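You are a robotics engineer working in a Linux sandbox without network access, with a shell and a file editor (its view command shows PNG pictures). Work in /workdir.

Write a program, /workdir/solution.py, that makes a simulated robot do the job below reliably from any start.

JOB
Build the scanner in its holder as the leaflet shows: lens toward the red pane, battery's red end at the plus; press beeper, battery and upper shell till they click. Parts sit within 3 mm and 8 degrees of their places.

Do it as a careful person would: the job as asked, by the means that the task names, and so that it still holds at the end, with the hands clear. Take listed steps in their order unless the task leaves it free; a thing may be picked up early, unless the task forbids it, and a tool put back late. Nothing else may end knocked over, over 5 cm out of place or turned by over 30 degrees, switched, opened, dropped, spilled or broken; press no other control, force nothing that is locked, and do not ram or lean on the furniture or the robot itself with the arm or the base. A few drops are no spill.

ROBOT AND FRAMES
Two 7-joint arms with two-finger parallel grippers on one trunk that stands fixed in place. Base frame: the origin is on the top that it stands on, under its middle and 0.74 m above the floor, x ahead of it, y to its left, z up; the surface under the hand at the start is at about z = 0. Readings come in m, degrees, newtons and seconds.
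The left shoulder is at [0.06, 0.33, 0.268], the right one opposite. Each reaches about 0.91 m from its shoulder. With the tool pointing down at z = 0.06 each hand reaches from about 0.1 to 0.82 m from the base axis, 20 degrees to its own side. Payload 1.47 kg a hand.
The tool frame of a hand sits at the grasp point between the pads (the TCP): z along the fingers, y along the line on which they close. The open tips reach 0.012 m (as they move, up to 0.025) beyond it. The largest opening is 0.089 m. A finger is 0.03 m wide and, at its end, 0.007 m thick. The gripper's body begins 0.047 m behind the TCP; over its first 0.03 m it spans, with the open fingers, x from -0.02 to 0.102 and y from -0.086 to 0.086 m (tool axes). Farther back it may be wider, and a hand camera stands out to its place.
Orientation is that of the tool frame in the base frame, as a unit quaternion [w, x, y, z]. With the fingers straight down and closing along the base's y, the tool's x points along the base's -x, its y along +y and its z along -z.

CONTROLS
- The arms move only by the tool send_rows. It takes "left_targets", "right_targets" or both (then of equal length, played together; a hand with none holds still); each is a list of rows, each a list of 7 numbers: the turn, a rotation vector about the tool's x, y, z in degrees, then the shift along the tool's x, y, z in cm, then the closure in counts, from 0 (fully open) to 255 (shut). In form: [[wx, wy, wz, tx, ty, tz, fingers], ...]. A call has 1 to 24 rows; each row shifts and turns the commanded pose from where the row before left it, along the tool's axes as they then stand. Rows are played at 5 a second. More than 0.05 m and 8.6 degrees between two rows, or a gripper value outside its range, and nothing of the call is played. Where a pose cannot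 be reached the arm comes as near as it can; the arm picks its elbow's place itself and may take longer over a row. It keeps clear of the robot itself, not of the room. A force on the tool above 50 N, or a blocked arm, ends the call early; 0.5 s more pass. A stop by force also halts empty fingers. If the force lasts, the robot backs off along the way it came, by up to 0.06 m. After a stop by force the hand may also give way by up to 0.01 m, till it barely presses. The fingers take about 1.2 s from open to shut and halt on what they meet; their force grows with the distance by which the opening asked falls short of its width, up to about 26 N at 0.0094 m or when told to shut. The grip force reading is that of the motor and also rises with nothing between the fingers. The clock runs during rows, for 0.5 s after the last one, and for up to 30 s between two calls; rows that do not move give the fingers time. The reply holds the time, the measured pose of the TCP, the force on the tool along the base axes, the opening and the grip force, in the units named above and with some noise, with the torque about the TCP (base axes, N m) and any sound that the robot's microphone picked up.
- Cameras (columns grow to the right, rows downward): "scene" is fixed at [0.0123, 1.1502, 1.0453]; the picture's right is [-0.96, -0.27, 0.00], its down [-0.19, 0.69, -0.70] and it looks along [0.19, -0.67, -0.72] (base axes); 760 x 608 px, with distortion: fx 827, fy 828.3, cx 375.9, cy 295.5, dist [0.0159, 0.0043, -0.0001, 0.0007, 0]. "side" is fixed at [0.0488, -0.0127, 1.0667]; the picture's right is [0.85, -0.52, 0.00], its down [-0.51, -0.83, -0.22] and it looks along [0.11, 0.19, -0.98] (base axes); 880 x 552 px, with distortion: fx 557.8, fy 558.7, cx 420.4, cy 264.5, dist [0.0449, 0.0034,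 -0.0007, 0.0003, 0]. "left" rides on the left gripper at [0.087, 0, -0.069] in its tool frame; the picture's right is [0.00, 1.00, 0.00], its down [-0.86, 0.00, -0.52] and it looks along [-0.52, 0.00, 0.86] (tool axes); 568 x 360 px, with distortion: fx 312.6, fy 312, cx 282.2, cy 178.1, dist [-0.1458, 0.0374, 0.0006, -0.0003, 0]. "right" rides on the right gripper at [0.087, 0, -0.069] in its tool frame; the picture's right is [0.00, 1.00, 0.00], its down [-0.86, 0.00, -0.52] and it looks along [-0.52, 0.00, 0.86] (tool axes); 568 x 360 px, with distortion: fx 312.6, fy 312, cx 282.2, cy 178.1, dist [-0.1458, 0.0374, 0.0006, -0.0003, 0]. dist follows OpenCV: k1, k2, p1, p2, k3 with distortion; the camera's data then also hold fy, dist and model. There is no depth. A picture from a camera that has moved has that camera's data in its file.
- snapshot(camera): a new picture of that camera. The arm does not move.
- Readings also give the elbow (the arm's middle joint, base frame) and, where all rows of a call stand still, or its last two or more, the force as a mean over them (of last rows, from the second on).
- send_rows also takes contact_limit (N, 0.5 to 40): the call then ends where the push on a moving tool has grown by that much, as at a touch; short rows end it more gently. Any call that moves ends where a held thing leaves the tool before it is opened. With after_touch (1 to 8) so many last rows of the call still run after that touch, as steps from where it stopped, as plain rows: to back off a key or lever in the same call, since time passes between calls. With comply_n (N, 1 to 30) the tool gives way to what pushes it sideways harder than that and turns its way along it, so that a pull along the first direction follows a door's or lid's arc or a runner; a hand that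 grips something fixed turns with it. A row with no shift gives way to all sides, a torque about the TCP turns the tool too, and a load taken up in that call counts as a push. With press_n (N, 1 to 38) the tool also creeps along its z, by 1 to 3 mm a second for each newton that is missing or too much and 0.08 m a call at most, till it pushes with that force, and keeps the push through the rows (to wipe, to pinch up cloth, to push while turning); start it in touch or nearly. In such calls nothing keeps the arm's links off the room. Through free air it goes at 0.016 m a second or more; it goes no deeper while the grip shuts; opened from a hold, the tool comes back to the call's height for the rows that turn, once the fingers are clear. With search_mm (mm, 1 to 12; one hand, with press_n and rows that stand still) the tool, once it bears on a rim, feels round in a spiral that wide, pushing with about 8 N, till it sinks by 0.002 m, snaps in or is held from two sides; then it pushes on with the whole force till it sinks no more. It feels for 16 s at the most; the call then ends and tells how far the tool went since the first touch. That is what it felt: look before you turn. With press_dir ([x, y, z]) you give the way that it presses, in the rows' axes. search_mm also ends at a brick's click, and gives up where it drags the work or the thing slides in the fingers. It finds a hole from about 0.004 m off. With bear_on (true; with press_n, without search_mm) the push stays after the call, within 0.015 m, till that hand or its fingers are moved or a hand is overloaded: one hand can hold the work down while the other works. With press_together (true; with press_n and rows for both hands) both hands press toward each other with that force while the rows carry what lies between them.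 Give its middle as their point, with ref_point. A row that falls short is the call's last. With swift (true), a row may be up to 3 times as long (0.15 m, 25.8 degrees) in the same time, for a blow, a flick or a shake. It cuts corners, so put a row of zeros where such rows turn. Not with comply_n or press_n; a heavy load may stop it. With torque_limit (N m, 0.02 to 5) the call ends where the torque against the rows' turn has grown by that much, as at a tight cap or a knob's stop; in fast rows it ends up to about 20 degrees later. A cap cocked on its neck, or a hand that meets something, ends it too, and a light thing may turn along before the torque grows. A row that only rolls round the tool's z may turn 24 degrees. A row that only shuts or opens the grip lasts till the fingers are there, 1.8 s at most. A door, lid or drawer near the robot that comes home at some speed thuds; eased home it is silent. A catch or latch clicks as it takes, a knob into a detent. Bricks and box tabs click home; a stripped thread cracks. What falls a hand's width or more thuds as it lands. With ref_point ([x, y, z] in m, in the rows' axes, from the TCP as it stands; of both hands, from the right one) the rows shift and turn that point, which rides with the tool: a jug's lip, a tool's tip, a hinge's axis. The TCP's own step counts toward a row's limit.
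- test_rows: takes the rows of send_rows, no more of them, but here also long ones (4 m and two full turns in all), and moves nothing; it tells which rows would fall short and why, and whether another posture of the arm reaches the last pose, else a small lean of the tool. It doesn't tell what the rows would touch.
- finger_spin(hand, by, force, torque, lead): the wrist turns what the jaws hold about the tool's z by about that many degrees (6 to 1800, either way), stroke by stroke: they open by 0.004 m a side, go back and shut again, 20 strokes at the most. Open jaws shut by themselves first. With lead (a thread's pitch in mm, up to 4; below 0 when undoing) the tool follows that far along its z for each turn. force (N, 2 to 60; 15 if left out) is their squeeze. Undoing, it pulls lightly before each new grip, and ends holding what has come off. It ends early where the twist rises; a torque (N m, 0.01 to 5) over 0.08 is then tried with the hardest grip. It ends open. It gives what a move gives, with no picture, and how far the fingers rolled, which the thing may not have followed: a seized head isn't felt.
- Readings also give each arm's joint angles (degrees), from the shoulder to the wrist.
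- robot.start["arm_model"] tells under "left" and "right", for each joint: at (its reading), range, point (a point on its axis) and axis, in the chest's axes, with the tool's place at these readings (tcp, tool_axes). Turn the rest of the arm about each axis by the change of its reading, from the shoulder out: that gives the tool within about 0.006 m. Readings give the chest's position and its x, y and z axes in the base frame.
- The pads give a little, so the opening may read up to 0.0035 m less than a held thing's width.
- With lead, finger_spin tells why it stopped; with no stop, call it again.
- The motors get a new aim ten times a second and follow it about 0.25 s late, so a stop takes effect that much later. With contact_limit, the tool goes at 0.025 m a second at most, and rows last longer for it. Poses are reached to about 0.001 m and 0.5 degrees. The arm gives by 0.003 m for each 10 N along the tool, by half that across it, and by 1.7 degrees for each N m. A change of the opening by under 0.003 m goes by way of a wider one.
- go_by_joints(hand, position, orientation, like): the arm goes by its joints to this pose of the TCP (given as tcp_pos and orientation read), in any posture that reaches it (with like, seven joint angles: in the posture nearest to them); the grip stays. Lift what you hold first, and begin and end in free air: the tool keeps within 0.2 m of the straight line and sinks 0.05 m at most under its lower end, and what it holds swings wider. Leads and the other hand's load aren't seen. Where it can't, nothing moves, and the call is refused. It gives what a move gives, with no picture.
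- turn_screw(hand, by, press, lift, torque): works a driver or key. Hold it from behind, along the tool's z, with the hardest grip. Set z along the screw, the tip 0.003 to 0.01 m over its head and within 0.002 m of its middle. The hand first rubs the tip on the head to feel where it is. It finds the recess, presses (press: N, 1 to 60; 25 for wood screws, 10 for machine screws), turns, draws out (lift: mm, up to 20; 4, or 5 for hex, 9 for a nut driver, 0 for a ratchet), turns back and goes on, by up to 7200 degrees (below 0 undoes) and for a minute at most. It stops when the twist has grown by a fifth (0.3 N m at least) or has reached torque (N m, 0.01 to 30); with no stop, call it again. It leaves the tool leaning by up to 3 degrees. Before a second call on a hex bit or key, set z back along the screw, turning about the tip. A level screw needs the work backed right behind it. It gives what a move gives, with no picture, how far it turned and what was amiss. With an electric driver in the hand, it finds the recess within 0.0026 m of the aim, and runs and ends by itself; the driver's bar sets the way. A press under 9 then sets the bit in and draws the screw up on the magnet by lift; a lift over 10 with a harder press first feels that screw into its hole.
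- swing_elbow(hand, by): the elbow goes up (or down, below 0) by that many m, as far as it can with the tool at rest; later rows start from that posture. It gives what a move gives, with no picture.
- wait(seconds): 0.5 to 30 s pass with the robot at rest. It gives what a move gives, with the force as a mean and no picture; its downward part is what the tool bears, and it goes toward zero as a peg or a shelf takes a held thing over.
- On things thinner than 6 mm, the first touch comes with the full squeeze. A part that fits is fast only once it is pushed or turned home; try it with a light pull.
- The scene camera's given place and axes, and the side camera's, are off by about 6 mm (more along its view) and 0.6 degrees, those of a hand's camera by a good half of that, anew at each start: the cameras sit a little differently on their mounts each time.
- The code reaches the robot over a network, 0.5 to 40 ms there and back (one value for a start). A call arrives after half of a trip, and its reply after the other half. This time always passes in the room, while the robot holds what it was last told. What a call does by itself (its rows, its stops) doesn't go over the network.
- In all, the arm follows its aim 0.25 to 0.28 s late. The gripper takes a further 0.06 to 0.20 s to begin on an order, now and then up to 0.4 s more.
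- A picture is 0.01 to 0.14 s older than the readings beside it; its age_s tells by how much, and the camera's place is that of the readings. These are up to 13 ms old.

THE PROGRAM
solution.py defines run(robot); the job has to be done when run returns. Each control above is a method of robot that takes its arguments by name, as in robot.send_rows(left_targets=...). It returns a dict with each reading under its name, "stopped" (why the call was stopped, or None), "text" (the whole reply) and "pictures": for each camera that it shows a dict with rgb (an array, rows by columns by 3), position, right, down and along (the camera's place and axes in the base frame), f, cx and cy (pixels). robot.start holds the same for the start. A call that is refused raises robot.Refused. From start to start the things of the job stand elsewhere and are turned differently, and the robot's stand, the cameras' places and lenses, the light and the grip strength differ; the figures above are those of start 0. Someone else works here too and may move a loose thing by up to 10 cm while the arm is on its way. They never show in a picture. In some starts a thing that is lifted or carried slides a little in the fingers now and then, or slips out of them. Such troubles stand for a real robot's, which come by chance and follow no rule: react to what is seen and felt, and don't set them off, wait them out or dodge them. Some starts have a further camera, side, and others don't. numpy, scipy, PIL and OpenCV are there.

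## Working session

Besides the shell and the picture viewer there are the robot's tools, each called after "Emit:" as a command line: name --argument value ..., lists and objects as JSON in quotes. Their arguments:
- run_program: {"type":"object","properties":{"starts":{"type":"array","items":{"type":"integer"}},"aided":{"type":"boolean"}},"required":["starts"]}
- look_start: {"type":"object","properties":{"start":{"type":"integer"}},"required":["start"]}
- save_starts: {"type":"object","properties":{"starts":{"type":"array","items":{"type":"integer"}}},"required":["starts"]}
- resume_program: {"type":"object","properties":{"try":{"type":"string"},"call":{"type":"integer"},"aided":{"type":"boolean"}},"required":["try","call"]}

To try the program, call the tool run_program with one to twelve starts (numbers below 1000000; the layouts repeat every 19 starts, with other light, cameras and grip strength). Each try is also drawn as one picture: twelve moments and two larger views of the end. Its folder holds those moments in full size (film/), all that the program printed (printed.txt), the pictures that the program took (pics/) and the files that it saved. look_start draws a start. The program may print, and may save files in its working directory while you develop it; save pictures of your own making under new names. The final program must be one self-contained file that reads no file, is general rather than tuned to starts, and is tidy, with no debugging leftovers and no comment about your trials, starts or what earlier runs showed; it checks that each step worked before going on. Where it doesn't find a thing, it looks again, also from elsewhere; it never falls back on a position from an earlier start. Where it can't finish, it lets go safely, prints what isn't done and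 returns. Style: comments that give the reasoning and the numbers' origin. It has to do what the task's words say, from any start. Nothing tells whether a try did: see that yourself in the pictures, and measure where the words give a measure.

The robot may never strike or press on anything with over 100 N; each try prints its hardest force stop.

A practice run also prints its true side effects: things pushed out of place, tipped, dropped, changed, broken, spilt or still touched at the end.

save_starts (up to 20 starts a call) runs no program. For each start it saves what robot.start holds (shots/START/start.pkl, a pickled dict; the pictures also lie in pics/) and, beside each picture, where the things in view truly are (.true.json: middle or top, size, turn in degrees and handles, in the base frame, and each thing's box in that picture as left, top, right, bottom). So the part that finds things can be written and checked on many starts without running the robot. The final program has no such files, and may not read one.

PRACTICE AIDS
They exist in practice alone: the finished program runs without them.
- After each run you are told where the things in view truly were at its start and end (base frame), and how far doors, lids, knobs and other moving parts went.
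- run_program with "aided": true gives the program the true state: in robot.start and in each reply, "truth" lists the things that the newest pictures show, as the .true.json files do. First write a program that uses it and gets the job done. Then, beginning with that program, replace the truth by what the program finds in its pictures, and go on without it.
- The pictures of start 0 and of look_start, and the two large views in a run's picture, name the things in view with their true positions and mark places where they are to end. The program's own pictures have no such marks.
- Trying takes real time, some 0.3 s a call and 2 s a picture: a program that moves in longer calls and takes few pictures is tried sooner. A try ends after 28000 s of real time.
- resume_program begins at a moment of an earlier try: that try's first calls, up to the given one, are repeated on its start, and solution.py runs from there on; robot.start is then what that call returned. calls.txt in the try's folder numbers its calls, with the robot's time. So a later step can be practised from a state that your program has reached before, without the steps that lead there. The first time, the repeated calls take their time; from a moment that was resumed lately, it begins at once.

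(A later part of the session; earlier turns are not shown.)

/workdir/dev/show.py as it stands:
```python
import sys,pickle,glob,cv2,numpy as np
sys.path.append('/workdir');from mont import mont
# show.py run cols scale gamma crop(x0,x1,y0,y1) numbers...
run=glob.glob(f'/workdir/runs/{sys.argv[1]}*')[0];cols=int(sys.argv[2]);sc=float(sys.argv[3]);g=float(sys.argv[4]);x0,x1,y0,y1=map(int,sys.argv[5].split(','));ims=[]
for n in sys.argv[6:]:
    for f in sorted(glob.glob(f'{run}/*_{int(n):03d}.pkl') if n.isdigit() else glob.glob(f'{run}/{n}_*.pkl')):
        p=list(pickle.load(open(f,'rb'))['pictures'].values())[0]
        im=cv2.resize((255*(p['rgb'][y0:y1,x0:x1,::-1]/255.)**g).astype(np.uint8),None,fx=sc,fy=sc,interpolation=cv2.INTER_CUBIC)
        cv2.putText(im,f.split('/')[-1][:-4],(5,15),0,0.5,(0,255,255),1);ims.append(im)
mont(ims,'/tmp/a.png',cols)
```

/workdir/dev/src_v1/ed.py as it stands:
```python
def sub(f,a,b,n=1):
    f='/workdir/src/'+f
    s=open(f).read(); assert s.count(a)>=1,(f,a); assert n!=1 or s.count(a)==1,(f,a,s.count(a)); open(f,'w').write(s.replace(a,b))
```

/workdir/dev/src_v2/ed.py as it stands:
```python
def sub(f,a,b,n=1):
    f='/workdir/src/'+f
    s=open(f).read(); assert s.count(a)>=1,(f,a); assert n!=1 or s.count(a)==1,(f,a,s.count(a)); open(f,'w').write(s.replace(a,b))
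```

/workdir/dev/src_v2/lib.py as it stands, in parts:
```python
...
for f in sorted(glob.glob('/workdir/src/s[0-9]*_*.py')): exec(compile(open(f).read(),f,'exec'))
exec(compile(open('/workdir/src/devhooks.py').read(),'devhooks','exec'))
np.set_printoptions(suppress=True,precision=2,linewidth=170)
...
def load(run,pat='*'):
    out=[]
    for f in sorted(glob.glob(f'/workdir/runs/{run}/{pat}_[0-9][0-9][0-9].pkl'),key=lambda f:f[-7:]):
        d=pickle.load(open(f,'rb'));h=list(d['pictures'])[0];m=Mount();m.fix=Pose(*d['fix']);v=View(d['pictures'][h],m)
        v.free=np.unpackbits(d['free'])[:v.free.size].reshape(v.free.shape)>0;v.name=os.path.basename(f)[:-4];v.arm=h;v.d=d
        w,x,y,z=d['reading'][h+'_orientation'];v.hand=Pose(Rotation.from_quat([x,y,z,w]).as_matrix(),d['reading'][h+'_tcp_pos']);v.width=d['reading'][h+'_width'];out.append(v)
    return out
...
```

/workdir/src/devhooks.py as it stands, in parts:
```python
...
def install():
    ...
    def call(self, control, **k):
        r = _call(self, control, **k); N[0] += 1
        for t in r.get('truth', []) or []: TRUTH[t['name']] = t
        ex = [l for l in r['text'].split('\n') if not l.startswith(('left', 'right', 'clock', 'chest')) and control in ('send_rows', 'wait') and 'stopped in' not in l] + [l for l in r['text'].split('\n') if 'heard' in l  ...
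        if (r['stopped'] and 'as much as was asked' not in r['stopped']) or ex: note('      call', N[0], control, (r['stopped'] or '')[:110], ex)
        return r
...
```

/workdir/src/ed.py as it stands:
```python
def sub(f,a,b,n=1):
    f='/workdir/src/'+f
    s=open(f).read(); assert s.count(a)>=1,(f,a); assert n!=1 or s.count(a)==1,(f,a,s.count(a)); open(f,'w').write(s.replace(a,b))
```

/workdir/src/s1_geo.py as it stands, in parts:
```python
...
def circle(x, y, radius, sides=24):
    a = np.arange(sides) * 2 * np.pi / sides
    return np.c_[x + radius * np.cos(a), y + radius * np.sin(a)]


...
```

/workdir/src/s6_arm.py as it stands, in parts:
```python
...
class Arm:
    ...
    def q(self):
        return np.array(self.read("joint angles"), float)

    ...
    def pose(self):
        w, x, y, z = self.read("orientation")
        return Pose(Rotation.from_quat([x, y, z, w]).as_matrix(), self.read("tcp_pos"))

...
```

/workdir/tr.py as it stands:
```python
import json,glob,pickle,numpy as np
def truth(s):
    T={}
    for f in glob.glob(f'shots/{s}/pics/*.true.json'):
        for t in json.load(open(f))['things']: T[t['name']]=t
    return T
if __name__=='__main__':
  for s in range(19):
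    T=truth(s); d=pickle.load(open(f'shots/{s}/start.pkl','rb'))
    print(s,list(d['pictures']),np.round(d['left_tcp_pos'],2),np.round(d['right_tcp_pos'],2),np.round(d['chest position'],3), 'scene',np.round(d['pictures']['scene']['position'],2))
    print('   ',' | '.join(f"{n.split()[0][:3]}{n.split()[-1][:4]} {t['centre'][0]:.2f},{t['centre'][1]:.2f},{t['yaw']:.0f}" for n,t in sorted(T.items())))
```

```bash
cd /workdir/src; cat > /tmp/e.py <<'E'
from ed import sub
sub('devhooks.py',"and 'stopped in' not in l]","and 'stopped in' not in l and 'stops so far' not in l]")
E
python3 - < /tmp/e.py; cd /workdir; grep -v "stops so far" runs/035_start41/log.txt | sed -n 1,140p | cut -c1-220
```

```text
      pic 1 call 7
      pic 2 call 10
      pic 3 call 12
      pic 4 call 15
      pic 5 call 19
      pic 6 call 22
      pic 7 call 24
      pic 8 call 27
   leaflet 0.94 [518.24 -22.66   0.  ] yaw -90.6 tilt 0.0
   holder 1.70 [304.83 -45.68  -0.  ] yaw -90.5 tilt 0.0
      pic 9 call 29
      pic 10 call 31
      REFUSED [ 50.3  -9.3  -2.4 145.6  -0.6  43.8  40.4] [  9.3  -37.37  55.29 167.93  79.96  21.08 -55.  ] it found no way there; nothing moved
      pic 11 call 36
      pic 12 call 38
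      pic 13 call 40
   calibrated right 5 [305.72 -49.55  -0.  ] yaw -90.2 tilt 0.0 0.94 mount [ 2.73 -0.85 -3.51] [-0.16  0.16 -0.22]
      pic 14 call 44
      pic 15 call 46
      pic 16 call 49
      pic 17 call 52
      pic 18 call 54
   calibrated left 5 [305.83 -49.74  -0.  ] yaw -90.3 tilt 0.0 0.95 mount [-1.37 -0.93 -5.27] [-0.06 -0.13  0.07]
   stock rack           1.59 [ 350.97 -227.33   -0.  ] yaw -74.3 tilt 0.0 <err [-0.03  1.67  7.5 ] yaw -0.3 tilt 0>
   stock upper shell    1.75 [211.95 311.58  -0.  ] yaw 7.2 tilt 0.0 <err [ 0.74 -0.4  -0.45] yaw 0.2 tilt 0>
   stock lower shell    1.46 [393.37 109.19  -0.  ] yaw 85.7 tilt 0.0 <err [ 0.31 -0.   -0.  ] yaw -0.3 tilt 0>
   stock trigger        1.57 [ 182.55 -169.75   -0.  ] yaw 178.6 tilt 0.0 <err [ 0.7   1.25 -0.  ] yaw 2.6 tilt 0>
   stock circuit board  1.24 [ 211.79 -425.14    0.  ] yaw 27.9 tilt 0.0 <err [ 1.79  0.86 -0.5 ] yaw -0.1 tilt 0>
   stock trigger switch 1.45 [ 197.72 -251.56   -0.  ] yaw 148.2 tilt 0.0 <err [ 0.72  0.44 -0.5 ] yaw 1.2 tilt 0>
   stock scan engine    1.20 [ 486.32 -126.54   -0.  ] yaw 105.1 tilt 0.0 <err [1.39 0.22 0.05] yaw -0.9 tilt 0>
   stock beeper         1.51 [ 213.48 -303.61   -0.  ] yaw -12.8 tilt 0.0 <err [0.48 1.39 0.05] yaw 12.2 tilt 0>
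===== lower shell call 54 clock 68.1 cpu 37
   direct left 0.0 0.0 spare 0.016
      pic 19 call 56
      track 0.76/0.80 [393.49 109.01  -0.  ] yaw 85.7 tilt 0.0 | 0.76/0.80 [393.49 109.01  -0.  ] yaw 85.7 tilt 0.0
   confirm 0.80 0.00 <err [ 0.43 -0.18 -0.  ] yaw -0.3 tilt 0>
      pic 20 call 59
      track 0.60/0.79 [392.77 108.86  -0.  ] yaw 85.6 tilt 0.0 | 0.60/0.78 [392.77 108.86   0.  ] yaw 85.7 tilt 0.0
   confirm 0.79 0.00 <err [-0.29 -0.34 -0.  ] yaw -0.4 tilt 0>
   both <err [ 0.07 -0.31  0.  ] yaw -0.3 tilt 0>
   shut 36.0 of 36.0 [ 0.33 -0.15  0.74] False
      pic 21 call 65
   baseline 0.59 [ 0.23 -0.    1.07] yaw 0.1 tilt 0.2
      call 67 go_by_joints stopped (left hand): the held thing left the tool; the commanded pose is now the measured one []
Trying again: the lower shell slipped out of the fingers.
      pic 22 call 72
      pic 23 call 75
      pic 24 call 78
      pic 25 call 80
      pic 26 call 82
      pic 27 call 84
      peaks [0.43 0.4  0.16 0.16 0.16 0.16]
      pic 28 call 86
      pic 29 call 88
      pic 30 call 90
      pic 31 call 92
      fit 20 0.44 0.87 [311.42  11.36  10.02] yaw -15.3 tilt 9.4
      fit 20 0.44 0.53 [324.28  29.66  32.68] yaw -1.0 tilt 167.9
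      fit 20 0.44 0.52 [341.56  27.98  31.79] yaw -70.3 tilt 168.1
      fit 20 0.44 0.51 [325.97  -6.18  32.28] yaw 133.1 tilt 172.7
      flat 0.82 [311.03  13.72  12.  ] yaw -15.5 tilt 0.0
   search lower shell at [340.64  45.89  23.92] views 4 0.87 [311.03  13.72  12.  ] yaw -15.5 tilt 0.0 <err [ 0.85 -5.18 -4.  ] yaw 0.5 tilt 10>
      pic 32 call 94
      pic 33 call 96
      pic 34 call 98
      pic 35 call 100
      fit 15 0.53 0.90 [306.07  13.92  14.69] yaw -20.9 tilt 14.1
      fit 15 0.53 0.86 [312.75  21.4   12.27] yaw -17.4 tilt 18.9
      fit 15 0.53 0.61 [306.56  47.46  19.54] yaw 94.3 tilt 146.8
      fit 15 0.53 0.57 [310.6   47.06  24.2 ] yaw 42.3 tilt 166.4
   search lower shell at [308.75 -25.86  31.89] views 4 0.90 [306.07  13.92  14.69] yaw -20.9 tilt 14.1 <err [-2.98 -2.52 -1.65] yaw -4.9 tilt 10>
      pic 36 call 104
      call 106 go_by_joints stopped (right hand): the force on the tool passed its limit at 50 N (the readings are from after the stop); t []
      call 108 go_by_joints stopped (right hand): the force on the tool passed its limit at 50 N (the readings are from after the stop); t []
      look 1 of 3
      pic 37 call 111
      pic 38 call 113
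      pic 39 call 115
      pic 40 call 117
      pic 41 call 120
      pic 42 call 122
      pic 43 call 124
      pic 44 call 126
   stock upper shell    1.75 [211.88 312.11  -0.  ] yaw 7.2 tilt 0.0 <err [ 0.67  0.13 -0.45] yaw 0.2 tilt 0>
   stock lower shell    1.14 [305.01  27.76   0.  ] yaw -20.7 tilt 0.0 <err [ -5.16   8.88 -16.  ] yaw -4.7 tilt 10>
   stock trigger        1.63 [ 181.82 -169.95   -0.  ] yaw 178.8 tilt 0.0 <err [-0.03  1.04 -0.  ] yaw 2.8 tilt 0>
   stock circuit board  1.29 [ 211.44 -425.29    0.  ] yaw 27.6 tilt 0.0 <err [ 1.44  0.71 -0.5 ] yaw -0.4 tilt 0>
   stock trigger switch 1.43 [ 197.6  -251.59   -0.  ] yaw 148.9 tilt 0.0 <err [ 0.6   0.41 -0.5 ] yaw 1.9 tilt 0>
   stock scan engine    1.18 [ 486.53 -126.2    -0.  ] yaw 103.7 tilt 0.0 <err [1.58 0.55 0.05] yaw -2.3 tilt 0>
   stock beeper         1.52 [ 212.76 -303.75   -0.  ] yaw 0.0 tilt 0.0 <err [-0.24  1.25  0.05] yaw -5.0 tilt 0>
      peaks [0.42 0.39 0.25 0.24 0.19 0.19]
      pic 45 call 128
      pic 46 call 130
      pic 47 call 132
      pic 48 call 134
      fit 22 0.46 1.34 [310.48  17.4   16.52] yaw -17.1 tilt 10.6
      fit 22 0.46 0.63 [299.46  66.34  27.89] yaw -113.2 tilt 166.9
      fit 22 0.46 0.59 [302.14   4.8   13.37] yaw -35.4 tilt 10.4
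      fit 22 0.46 0.58 [305.31  49.38  27.37] yaw 102.0 tilt 155.8
   search lower shell at [304.84  27.88  11.  ] views 4 1.34 [310.48  17.4   16.52] yaw -17.1 tilt 10.6 <err [-0.12  0.49  0.31] yaw -1.1 tilt 10>
   relay left 0.3 w 35.8 [319.1  -10.09  60.49] yaw -106.7 tilt 174.8 -> 0.1 [410. 360.   0.] yaw 30.0 tilt 0.0
      pic 49 call 138
      track 0.59/0.72 [311.14  17.16  16.52] yaw -16.6 tilt 10.6 | 0.59/0.72 [311.11  17.25  16.52] yaw -16.5 tilt 10.6
   confirm 0.72 0.00 <err [0.53 0.24 0.31] yaw -0.6 tilt 10>
      pic 50 call 141
      track 0.44/0.73 [310.71  16.71  16.52] yaw -16.6 tilt 10.6 | 0.44/0.71 [310.72  16.86  16.52] yaw -16.6 tilt 10.6
   confirm 0.73 0.00 <err [ 0.09 -0.21  0.31] yaw -0.6 tilt 10>
   both <err [0.28 0.02 0.31] yaw -0.6 tilt 10>
   shut 35.8 of 35.8 [ 0.87  0.28 -0.29] False
      pic 51 call 146
   baseline 0.74 [ 0.    0.   -0.02] yaw 0.4 tilt 0.5
   put [0.07 0.   0.77] true [ 0.79 -0.47  0.77] tilt 0
   moved
   direct left 0.4 0.0 spare 0.016
      pic 52 call 154
      track 0.74/0.81 [411.14 358.74   0.  ] yaw 30.2 tilt 0.0 | 0.74/0.77 [411.1  358.83   0.  ] yaw 30.2 tilt 0.0
   confirm 0.81 0.00 <err [-0.06 -0.32  0.  ] yaw 0.2 tilt 0>
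      pic 53 call 157
      track 0.66/0.83 [411.12 358.38   0.  ] yaw 30.2 tilt 0.0 | 0.66/0.82 [411.11 358.4    0.  ] yaw 30.2 tilt 0.0
   confirm 0.83 0.00 <err [-0.08 -0.68  0.  ] yaw 0.2 tilt 0>
   both <err [-0.07 -0.56  0.  ] yaw 0.2 tilt 0>
   shut 36.4 of 36.0 [0.72 0.96 0.24] False
      pic 54 call 162
   baseline 0.78 [-0.24  0.    0.17] yaw -0.3 tilt 0.1
      pic 55 call 166
   hold 0.87 slide -0.2 width 36.4 true [ 0.89 -0.19 -0.28] tilt 0
   landed [ 0.74 -0.21  6.45]
   heights [6.45 0.06] clicked False true [ 0.96 -0.51  0.05] tilt 1
      pic 56 call 177
      pic 57 call 179
      pic 58 call 181
   shell 0.81 [0.37 0.51 0.  ] yaw 0.1 tilt 0.0
   inspect lower shell 0.82 [0.18 0.25 0.08] yaw 0.1 tilt 0.0 <err [0.14 0.27 0.  ] yaw -0.2 tilt 0>
===== scan engine call 181 clock 334.1 cpu 108
   direct left 0.2 0.0 spare 0.016
      pic 59 call 183
      track 0.37/0.86 [ 485.85 -127.22   -0.  ] yaw 104.4 tilt 0.0 | 0.37/0.86 [ 485.86 -127.23    0.  ] yaw 104.5 tilt 0.0
   confirm 0.86 0.60 <err [ 0.91 -0.46  0.05] yaw -1.6 tilt 0>
      pic 60 call 186
      track 0.30/0.73 [ 485.8 -127.3    0. ] yaw 104.7 tilt 0.0 | 0.28/0.48 [ 492.96 -125.58    0.  ] yaw -165.7 tilt 0.0
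```

```bash
cd /workdir; sed -n 95,125p runs/035_start41/calls.txt | cut -c1-420; ls runs/035_start41 | head -30
```

```text
95 162.4 s snapshot
96 165.5 s go_by_joints
97 165.5 s snapshot
98 167.6 s go_by_joints
99 167.6 s snapshot
100 169.9 s go_by_joints
101 170.0 s snapshot
102 186.0 s go_by_joints
103 187.8 s go_by_joints
104 190.9 s go_by_joints
105 190.9 s snapshot
106 192.2 s go_by_joints
107 193.8 s go_by_joints
108 195.2 s go_by_joints
109 198.3 s go_by_joints
110 201.2 s go_by_joints
111 202.5 s go_by_joints
112 202.5 s snapshot
113 204.4 s go_by_joints
114 204.5 s snapshot
115 207.1 s go_by_joints
116 207.2 s snapshot
117 208.5 s go_by_joints
118 208.6 s snapshot
119 211.0 s go_by_joints
120 212.1 s go_by_joints
121 212.1 s snapshot
122 213.4 s go_by_joints
123 213.5 s snapshot
124 215.5 s go_by_joints
125 215.6 s snapshot
battery_330.pkl
battery_331.pkl
battery_332.pkl
battery_333.pkl
battery_334.pkl
battery_335.pkl
battery_336.pkl
beeper_274.pkl
beeper_275.pkl
beeper_276.pkl
beeper_277.pkl
beeper_278.pkl
beeper_279.pkl
beeper_280.pkl
beeper_281.pkl
beeper_282.pkl
beeper_283.pkl
beeper_284.pkl
beeper_285.pkl
beeper_286.pkl
beeper_287.pkl
beeper_288.pkl
beeper_289.pkl
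beeper_290.pkl
beeper_291.pkl
beeper_292.pkl
beeper_293.pkl
beeper_294.pkl
beeper_295.pkl
beeper_296.pkl
```

```bash
cd /workdir/src; cat > t28.py <<'E'
from lib import *
for n in (35,36,37):
    d=pickle.load(open(f'/workdir/runs/035_start41/lowershell_{n:03d}.pkl','rb'));r=d['reading']
    print(n,list(d['pictures']),{k:np.round(r[k],3) for k in ('right_tcp_pos','right_joint angles','right_orientation','left_tcp_pos','left_joint angles')})
print(d['reading']['text'][-1500:])
for k,t in d['truth'].items(): print(k,np.round(t['centre'],3),t['size'],t['yaw'])
E
python3 t28.py; ls /workdir/runs/035_start41 | grep -v pkl; ls /workdir/runs/035_start41/film; grep "stops so far" /workdir/runs/035_start41/log.txt | tail -1 | cut -c1-900
```

```text
35 ['left'] {'right_tcp_pos': array([ 0.26, -0.53,  0.25]), 'right_joint angles': array([-44. , -38.8,  -0.6, 146.7,  -0.6,  72.4,   0.5]), 'right_orientation': array([ 0.  ,  0.93, -0.38, -0.  ]), 'left_tcp_pos': array([ 0.27, -0.02,  0.12]), 'left_joint angles': array([  61.9,   -6.5,   -0.2,  145. ,  -16.6,   35. , -115.3])}
36 ['right'] {'right_tcp_pos': array([ 0.6 , -0.56,  0.12]), 'right_joint angles': array([-26.5,  24.6,   0.9, 104.2,  12.7,  44.2, 120.9]), 'right_orientation': array([ 0.1 , -0.21,  0.97,  0.02]), 'left_tcp_pos': array([0.26, 0.53, 0.25]), 'left_joint angles': array([-44.3, -38.9,  -0.6, 146.9,  -0.3,  72.1,   0.4])}
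37 ['left'] {'right_tcp_pos': array([ 0.26, -0.53,  0.25]), 'right_joint angles': array([-44.8, -38.9,   0. , 146.8,  -0.1,  72.6,   0.4]), 'right_orientation': array([-0.  ,  0.92, -0.38, -0.  ]), 'left_tcp_pos': array([0.32, 0.51, 0.31]), 'left_joint angles': array([-33.7, -31.9,  -0.5, 132.6,  -0.4,  79.3, -18.9])}
taken
lower scanner shell [0.31 0.02 0.03] [0.104, 0.175, 0.022] -16.0
red scanner pane [ 0.3  -0.22  0.02] [0.03, 0.004, 0.023] -74.0
green lamp lens [ 0.34 -0.2   0.02] [0.014, 0.004, 0.023] -74.0
charging contact plate [ 0.39 -0.19  0.02] [0.024, 0.004, 0.023] -74.0
scan engine [ 0.48 -0.13  0.01] [0.021, 0.022, 0.022] 106.0
green circuit board [ 0.21 -0.43  0.01] [0.051, 0.025, 0.017] 28.0
white trigger switch [ 0.2  -0.25  0.01] [0.009, 0.014, 0.021] -33.0
orange trigger [ 0.18 -0.17  0.01] [0.017, 0.022, 0.022] 176.0
black beeper [ 0.21 -0.3   0.01] [0.011, 0.011, 0.016] 95.0
blue battery [ 0.36 -0.26  0.02] [0.018, 0.065, 0.018] -74.0
upper scanner shell [0.21 0.31 0.01] [0.104, 0.175, 0.017] 7.0
small parts rack [ 0.35 -0.23  0.01] [0.11, 0.14, 0.016] -74.0
leaflet [ 0.61 -0.03  0.13] [0.42, 0.193, 0.265] -91.0
calls.txt
film
film.png
log.txt
pics
printed.txt
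solution.py
state1038.pk
state1067.pk
state1101.pk
state1129.pk
state181.pk
state209.pk
state237.pk
state265.pk
state54.pk
state844.pk
state948.pk
00_0s.png
01_47s.png
02_114s.png
03_211s.png
04_328s.png
05_506s.png
06_718s.png
07_1052s.png
08_1238s.png
09_1524s.png
10_1780s.png
11_2109s.png
      call 1188 send_rows  ['stops so far: 3, the hardest at 50 N']
```

```bash
cd /workdir; python3 dev/show.py 035_start41 2 1.4 0.8 0,568,0,360 36 2>&1 | tail -1; grep -v "stops so far" runs/035_start41/log.txt | grep -n -B12 -A6 "call 434" | cut -c1-200
```

```text
327-      fit 36 0.70 0.75 [ 384.87 -369.47   18.53] yaw 61.8 tilt 146.7
328-      fit 36 0.70 0.73 [ 388.2  -375.01   19.83] yaw 130.7 tilt 147.4
329-   search circuit board at [ 398. -385.    7.] views 4 1.04 [ 384.94 -369.17   15.26] yaw -57.7 tilt 151.1 <err [0.06 1.31 0.82] yaw -177.7 tilt 150>
330-      pic 132 call 425
331-      pic 133 call 428
332-      pic 134 call 430
333-      fit 36 0.39 0.27 [ 519.15 -115.3    14.35] yaw 74.2 tilt 53.5
334-      fit 36 0.39 0.26 [ 520.21 -118.29   12.95] yaw -105.4 tilt 53.2
335-      fit 36 0.39 0.24 [ 518.16 -115.94   16.36] yaw -82.8 tilt 104.2
336-      fit 36 0.39 0.22 [ 511.96 -107.42   13.19] yaw 94.8 tilt 65.9
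337-   search circuit board at [ 524. -105.    7.] views 3 0.27 [ 519.15 -115.3    14.35] yaw 74.2 tilt 53.5 <err [138.98 258.93  12.4 ] yaw -45.8 tilt 150>
338-      pic 135 call 433
339:      call 434 go_by_joints stopped (right hand): the force on the tool passed its limit at 50 N (the readings are from after the stop); t []
340-      look 1 of 2
341-      pic 136 call 438
342-      pic 137 call 440
343-      pic 138 call 442
344-      pic 139 call 444
345-      pic 140 call 446
```

View /tmp/a.png

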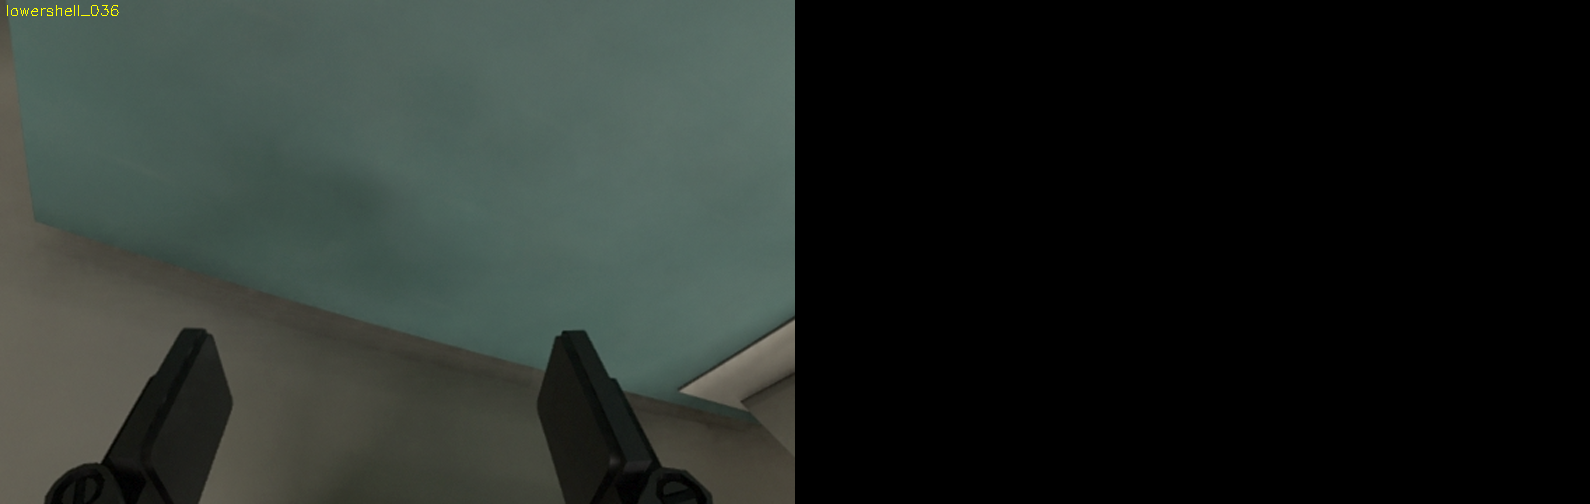

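View /workdir/runs/035_start41/film/03_211s.png

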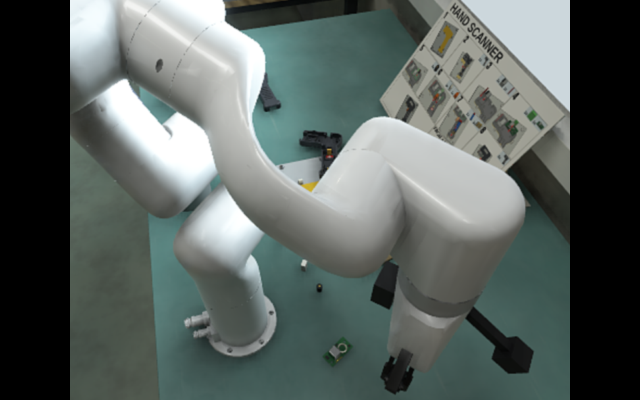

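```bash
cd /workdir/src; cat > t28.py <<'E'
from lib import *
v=[v for v in load('035_start41','lowershell') if v.name.endswith('036')][0]
def ground(v,uv,z=0):
    K=np.array([[v.focal[0],0,v.centre[0]],[0,v.focal[1],v.centre[1]],[0,0,1]])
    x=cv2.undistortPoints(np.array([[uv]],float),K,v.dist)[0,0]
    d=v.pose.R@np.r_[x,1];return v.pose.t+d*(z-v.pose.t[2])/d[2]
for uv in [(35,220),(300,303),(540,372),(10,10),(680,390)]: print(ground(v,np.array(uv)/1.4)*1000)
print(v.pose.t)
for n in (135,):
    d=pickle.load(open(f'/workdir/runs/035_start41/circuitboard_{n:03d}.pkl','rb'));r=d['reading']
    print(n,list(d['pictures']),{k:np.round(r[k],3) for k in ('right_tcp_pos','right_joint angles','right_orientation')})
E
python3 t28.py; cd /workdir; python3 tr.py | head -30; ls shots | head -40
```

```text
[ 728.47 -727.76    0.  ]
[ 730.25 -566.24    0.  ]
[ 734.11 -372.71    0.  ]
[ 608.08 -726.85    0.  ]
[ 711.15 -227.73    0.  ]
[ 0.51 -0.6   0.18]
135 ['right'] {'right_tcp_pos': array([ 0.65, -0.44,  0.12]), 'right_joint angles': array([ -40.4,   27.4,   34.4,  106.6,  -27.8,   42. , -145.5]), 'right_orientation': array([ 0.1 ,  0.22,  0.97, -0.02])}
0 ['scene', 'right', 'left', 'side'] [0.4  0.53 0.35] [0.46 0.04 0.25] [-0.     0.     0.268] scene [0.01 1.15 1.05]
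    blabeep 0.51,-0.03,-32 | blubatt 0.30,0.06,-85 | chaplat 0.34,0.11,-85 | greboar 0.33,-0.05,67 | grelens 0.30,0.11,-85 | lealeaf 0.56,0.22,-85 | lowshel 0.18,0.47,-6 | oratrig 0.41,-0.08,68 | redpane 0.25,0.11,-85 | scaengi 0.40,-0.18,-64 | smarack 0.30,0.09,-85 | uppshel 0.44,0.56,-121 | whiswit 0.19,-0.07,-83
1 ['scene', 'right', 'left', 'side'] [0.43 0.17 0.29] [ 0.37 -0.13  0.33] [0.    0.    0.268] scene [ 0.31 -0.61  0.76]
    blabeep 0.17,0.05,37 | blubatt 0.26,-0.19,-106 | chaplat 0.32,-0.15,-106 | greboar 0.33,-0.06,161 | grelens 0.27,-0.14,-106 | lealeaf 0.56,0.02,-77 | lowshel 0.20,0.18,-99 | oratrig 0.23,-0.28,-145 | redpane 0.23,-0.13,-106 | scaengi 0.15,-0.25,157 | smarack 0.27,-0.16,-106 | uppshel 0.29,0.48,-151 | whiswit 0.34,-0.28,9
2 ['scene', 'right', 'left', 'side'] [0.46 0.23 0.32] [ 0.44 -0.14  0.25] [ 0.    -0.     0.268] scene [ 0.3  -0.69  0.67]
    blabeep 0.34,-0.24,-168 | blubatt 0.18,-0.19,-88 | chaplat 0.23,-0.13,-88 | greboar 0.46,-0.24,52 | grelens 0.18,-0.13,-88 | lealeaf 0.54,0.09,-93 | lowshel 0.27,0.29,-97 | oratrig 0.36,0.19,-60 | redpane 0.14,-0.14,-88 | scaengi 0.18,-0.26,40 | smarack 0.18,-0.16,-88 | uppshel 0.30,0.49,-109 | whiswit 0.26,-0.05,60
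3 ['scene', 'right', 'left', 'side'] [0.38 0.08 0.3 ] [ 0.49 -0.4   0.3 ] [-0.    -0.     0.268] scene [ 0.23 -0.79  0.7 ]
    blabeep 0.21,-0.30,95 | blubatt 0.36,-0.26,-74 | chaplat 0.39,-0.19,-74 | greboar 0.21,-0.43,28 | grelens 0.34,-0.20,-74 | lealeaf 0.61,-0.03,-91 | lowshel 0.39,0.11,86 | oratrig 0.18,-0.17,176 | redpane 0.30,-0.22,-74 | scaengi 0.48,-0.13,106 | smarack 0.35,-0.23,-74 | uppshel 0.21,0.31,7 | whiswit 0.20,-0.25,-33
4 ['scene', 'right', 'left', 'side'] [0.43 0.17 0.3 ] [ 0.44 -0.13  0.29] [ 0.    -0.     0.268] scene [ 0.47 -0.74  0.48]
    blabeep 0.16,-0.20,-22 | blubatt 0.31,-0.13,-94 | chaplat 0.36,-0.08,-94 | greboar 0.29,-0.27,171 | grelens 0.31,-0.08,-94 | lealeaf 0.60,0.07,-90 | lowshel 0.40,0.21,43 | oratrig 0.46,-0.25,-93 | redpane 0.27,-0.07,-94 | scaengi 0.14,-0.02,156 | smarack 0.31,-0.10,-94 | uppshel 0.46,0.44,-145 | whiswit 0.31,-0.32,-104
5 ['scene', 'right', 'left', 'side'] [0.38 0.09 0.31] [ 0.45 -0.3   0.26] [-0.     0.     0.268] scene [-0.08  0.07  1.05]
    blabeep 0.29,-0.26,-3 | blubatt 0.16,-0.17,-76 | chaplat 0.19,-0.10,-76 | greboar 0.16,-0.29,-174 | grelens 0.14,-0.12,-76 | lealeaf 0.55,-0.00,-87 | lowshel 0.20,0.20,103 | oratrig 0.22,-0.38,-15 | redpane 0.10,-0.13,-76 | scaengi 0.31,-0.29,101 | smarack 0.15,-0.14,-76 | uppshel 0.31,0.38,-70 | whiswit 0.44,-0.24,-131
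6 ['scene', 'right', 'left', 'side'] [0.33 0.5  0.35] [0.46 0.02 0.24] [-0.     0.     0.268] scene [ 0.35 -0.58  0.65]
    blabeep 0.32,-0.07,-102 | blubatt 0.29,0.01,-93 | chaplat 0.34,0.07,-93 | greboar 0.49,0.03,53 | grelens 0.30,0.07,-93 | lealeaf 0.61,0.29,-92 | lowshel 0.36,0.44,68 | oratrig 0.37,-0.08,-34 | redpane 0.25,0.07,-93 | scaengi 0.11,0.03,154 | smarack 0.30,0.04,-93 | uppshel 0.10,0.59,-95 | whiswit 0.21,-0.16,76
7 ['scene', 'right', 'left', 'side'] [0.37 0.14 0.32] [ 0.43 -0.18  0.26] [-0.    -0.     0.268] scene [-0.02 -0.12  1.11]
    blabeep 0.16,-0.31,-80 | blubatt 0.32,-0.20,-75 | chaplat 0.34,-0.14,-75 | greboar 0.06,-0.14,-162 | grelens 0.30,-0.15,-75 | lealeaf 0.59,-0.03,-88 | lowshel 0.37,0.20,36 | oratrig 0.17,0.08,126 | redpane 0.26,-0.16,-75 | scaengi 0.27,-0.28,49 | smarack 0.31,-0.18,-75 | uppshel 0.36,0.48,-1 | whiswit 0.45,-0.10,-159
8 ['scene', 'right', 'left', 'side'] [0.45 0.12 0.25] [ 0.42 -0.19  0.24] [-0.    -0.     0.268] scene [-0.24 -0.33  1.  ]
    blabeep 0.11,-0.23,-112 | blubatt 0.35,-0.21,-89 | chaplat 0.40,-0.15,-89 | greboar 0.13,-0.04,-167 | grelens 0.35,-0.15,-89 | lealeaf 0.60,0.07,-90 | lowshel 0.34,0.22,96 | oratrig 0.47,-0.05,-118 | redpane 0.31,-0.15,-89 | scaengi 0.39,-0.07,154 | smarack 0.35,-0.18,-89 | uppshel 0.32,0.41,147 | whiswit 0.56,-0.32,-167
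9 ['scene', 'right', 'left', 'side'] [0.39 0.06 0.31] [ 0.37 -0.28  0.34] [ 0.    -0.     0.268] scene [-0.17 -0.44  0.91]
    blabeep 0.14,-0.17,-88 | blubatt 0.24,-0.32,-107 | chaplat 0.30,-0.28,-107 | greboar 0.37,-0.39,-172 | grelens 0.25,-0.27,-107 | lealeaf 0.58,-0.01,-89 | lowshel 0.28,0.11,-59 | oratrig 0.32,-0.17,-134 | redpane 0.21,-0.26,-107 | scaengi 0.38,-0.32,115 | smarack 0.25,-0.29,-107 | uppshel 0.39,0.32,119 | whiswit 0.45,-0.26,61
10 ['scene', 'right', 'left', 'side'] [0.43 0.17 0.31] [ 0.37 -0.12  0.3 ] [-0.    -0.     0.268] scene [-0.21 -0.4   0.85]
    blabeep 0.34,-0.33,-127 | blubatt 0.29,-0.21,-73 | chaplat 0.32,-0.15,-73 | greboar 0.05,-0.25,17 | grelens 0.28,-0.16,-73 | lealeaf 0.54,0.09,-90 | lowshel 0.25,0.29,-95 | oratrig 0.23,-0.06,44 | redpane 0.23,-0.17,-73 | scaengi 0.35,-0.07,-176 | smarack 0.28,-0.18,-73 | uppshel 0.28,0.48,-111 | whiswit 0.40,-0.14,96
11 ['scene', 'right', 'left', 'side'] [0.36 0.14 0.33] [ 0.44 -0.15  0.27] [0.    0.    0.268] scene [-0.21 -0.37  0.92]
    blabeep 0.09,-0.04,164 | blubatt 0.23,-0.20,-87 | chaplat 0.27,-0.14,-87 | greboar 0.27,-0.29,98 | grelens 0.23,-0.14,-87 | lealeaf 0.51,-0.06,-100 | lowshel 0.18,0.17,-168 | oratrig 0.06,-0.12,52 | redpane 0.18,-0.14,-87 | scaengi 0.08,-0.00,-144 | smarack 0.23,-0.17,-87 | uppshel 0.31,0.42,-76 | whiswit 0.23,-0.37,-38
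12 ['scene', 'right', 'left', 'side'] [0.38 0.27 0.32] [ 0.38 -0.07  0.32] [-0.     0.     0.268] scene [-0.21  0.48  0.96]
    blabeep 0.17,-0.20,90 | blubatt 0.31,-0.14,-100 | chaplat 0.36,-0.09,-100 | greboar 0.28,-0.38,163 | grelens 0.32,-0.08,-100 | lealeaf 0.60,0.06,-89 | lowshel 0.33,0.28,-81 | oratrig 0.03,-0.24,-158 | redpane 0.27,-0.07,-100 | scaengi 0.11,-0.01,52 | smarack 0.31,-0.11,-100 | uppshel 0.34,0.49,-107 | whiswit 0.15,-0.11,51
13 ['scene', 'right', 'left', 'side'] [0.43 0.17 0.25] [ 0.42 -0.19  0.3 ] [-0.     0.     0.268] scene [-0.01 -0.44  0.88]
    blabeep 0.32,-0.31,19 | blubatt 0.16,-0.10,-113 | chaplat 0.22,-0.07,-113 | greboar 0.36,-0.12,166 | grelens 0.18,-0.05,-113 | lealeaf 0.57,0.07,-88 | lowshel 0.19,0.18,121 | oratrig 0.35,-0.18,-29 | redpane 0.14,-0.04,-113 | scaengi 0.25,-0.31,176 | smarack 0.17,-0.08,-113 | uppshel 0.21,0.40,-100 | whiswit 0.44,-0.03,-166
14 ['scene', 'right', 'left', 'side'] [0.38 0.08 0.29] [ 0.42 -0.19  0.3 ] [-0.    -0.     0.268] scene [0.58 0.74 0.66]
    blabeep 0.17,-0.25,-27 | blubatt 0.40,-0.21,-69 | chaplat 0.42,-0.14,-69 | greboar 0.10,-0.09,79 | grelens 0.38,-0.16,-69 | lealeaf 0.61,0.07,-92 | lowshel 0.28,0.23,-98 | oratrig 0.47,0.04,111 | redpane 0.34,-0.17,-69 | scaengi 0.23,-0.08,-102 | smarack 0.39,-0.18,-69 | uppshel 0.32,0.41,79 | whiswit 0.27,-0.40,-18
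0
1
10
11
12
13
14
15
16
17
18
2
3
4
5
6
7
8
9
```

View /workdir/runs/035_start41/film.png

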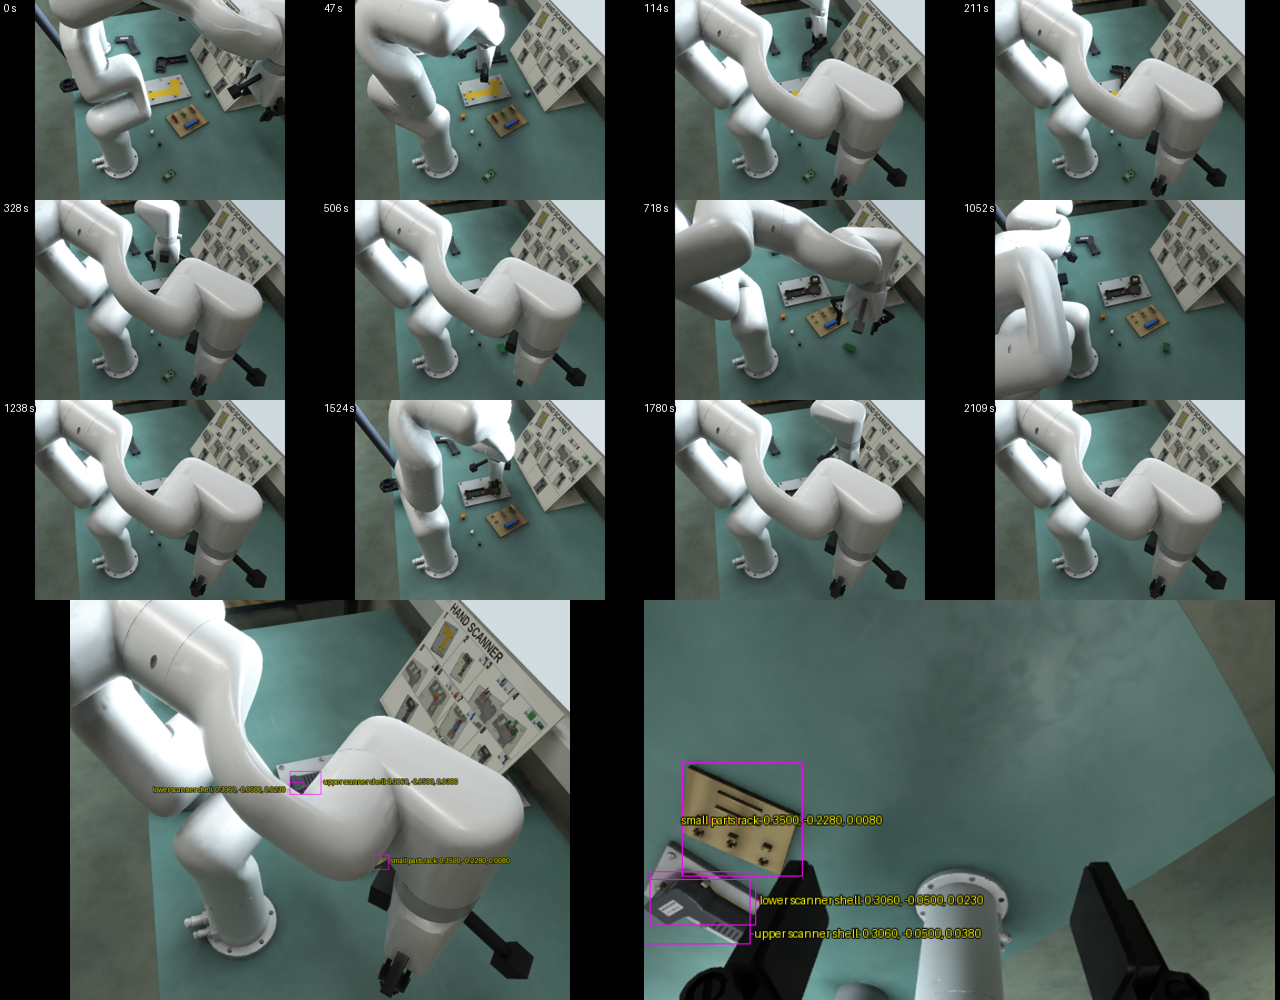

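```bash
cd /workdir; python3 - <<'E'
import cv2,glob,numpy as np
ims=[]
for s in range(19):
    f=glob.glob(f'shots/{s}/pics/*scene.png')[0];im=cv2.imread(f);im=(255*(im/255.)**.75).astype(np.uint8)
    k=min(400/im.shape[1],300/im.shape[0]);im=cv2.resize(im,None,fx=k,fy=k,interpolation=cv2.INTER_AREA)
    c=np.zeros((300,400,3),np.uint8);c[:im.shape[0],:im.shape[1]]=im;cv2.putText(c,str(s),(5,20),0,.7,(0,255,255),2);ims.append(c)
ims.append(ims[0]*0)
cv2.imwrite('/tmp/a.png',np.vstack([np.hstack(ims[i:i+5]) for i in range(0,20,5)]))
E
```

```text
(no output)
```

View /tmp/a.png

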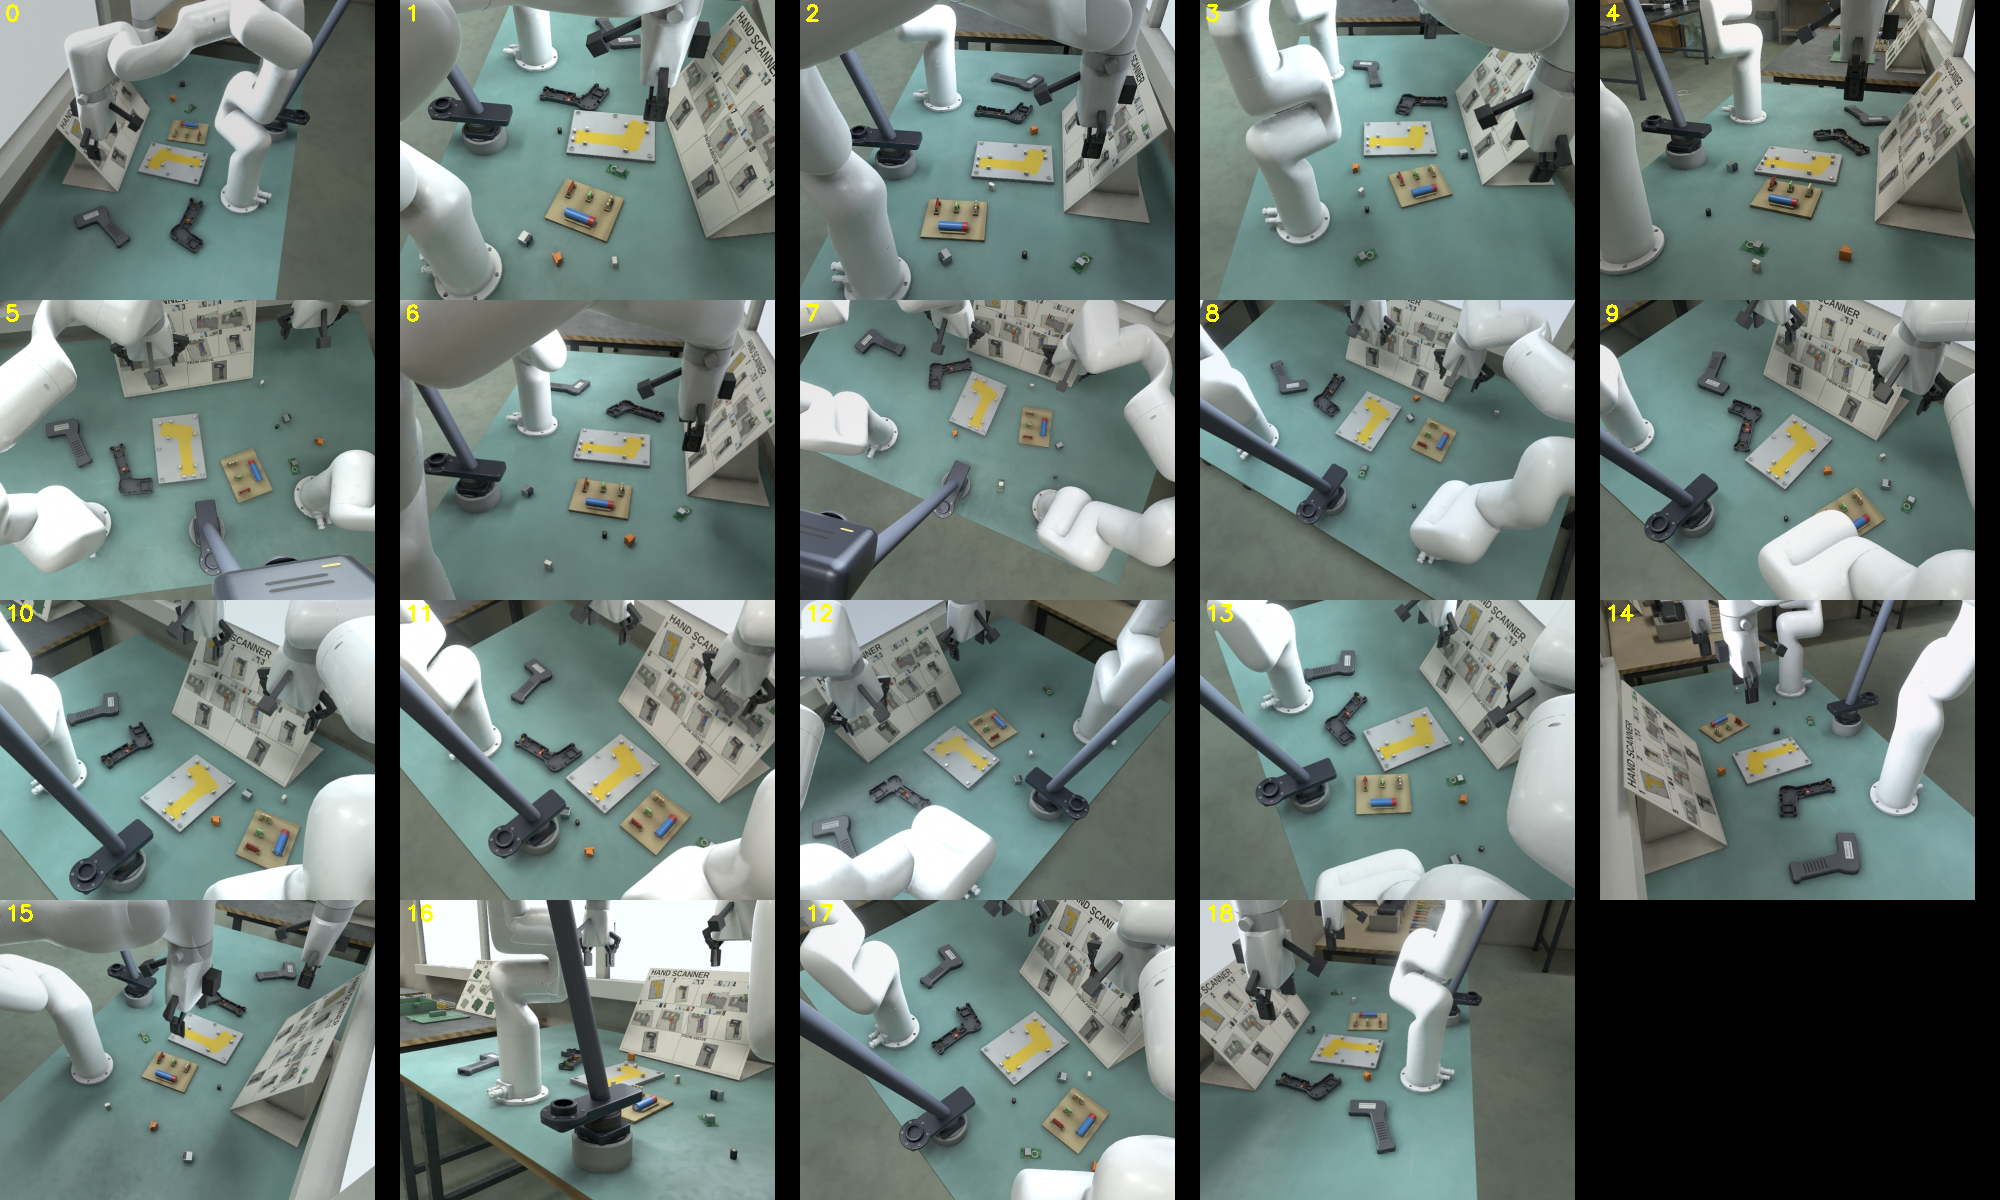

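```bash
cd /workdir; python3 - <<'E'
import cv2,glob,numpy as np
ims=[]
for s in (0,14,15,16):
    f=glob.glob(f'shots/{s}/pics/*scene.png')[0];im=cv2.imread(f);im=(255*(im/255.)**.75).astype(np.uint8)
    import pickle
    p=pickle.load(open(f'shots/{s}/start.pkl','rb'))['pictures']['scene']
    R=np.array([p['right'],p['down'],p['along']]).T;t=np.array(p['position']);K=np.array([[p['f'],0,p['cx']],[0,p['fy'],p['cy']],[0,0,1]])
    print(s,t,im.shape)
    for x,z,c in ((0.73,0,(0,0,255)),(0.72,0.16,(0,255,0)),(0.68,0.16,(255,0,0)),(0.72,0.2,(0,255,255))):
        P=np.array([(x,y,z) for y in np.arange(-1.5,1.5,0.04)]);q=(P-t)@R;q=q[q[:,2]>.2]
        uv=cv2.projectPoints(q,np.zeros(3),np.zeros(3),K,np.array(p['dist']))[0][:,0]
        for u in uv:
            if abs(u).max()<2000: cv2.circle(im,(int(u[0]),int(u[1])),2,c,-1)
    c=np.zeros((650,900,3),np.uint8);c[:im.shape[0],:im.shape[1]]=im[:650,:900];ims.append(c)
cv2.imwrite('/tmp/a.png',np.vstack([np.hstack(ims[i:i+2]) for i in (0,2)]))
E
```

```text
0 [0.0123 1.1502 1.0453] (608, 760, 3)
14 [0.5796 0.7351 0.6634] (608, 760, 3)
15 [ 0.5998 -0.6813  0.7773] (608, 760, 3)
16 [-0.4311 -0.4358  0.3479] (608, 760, 3)
```

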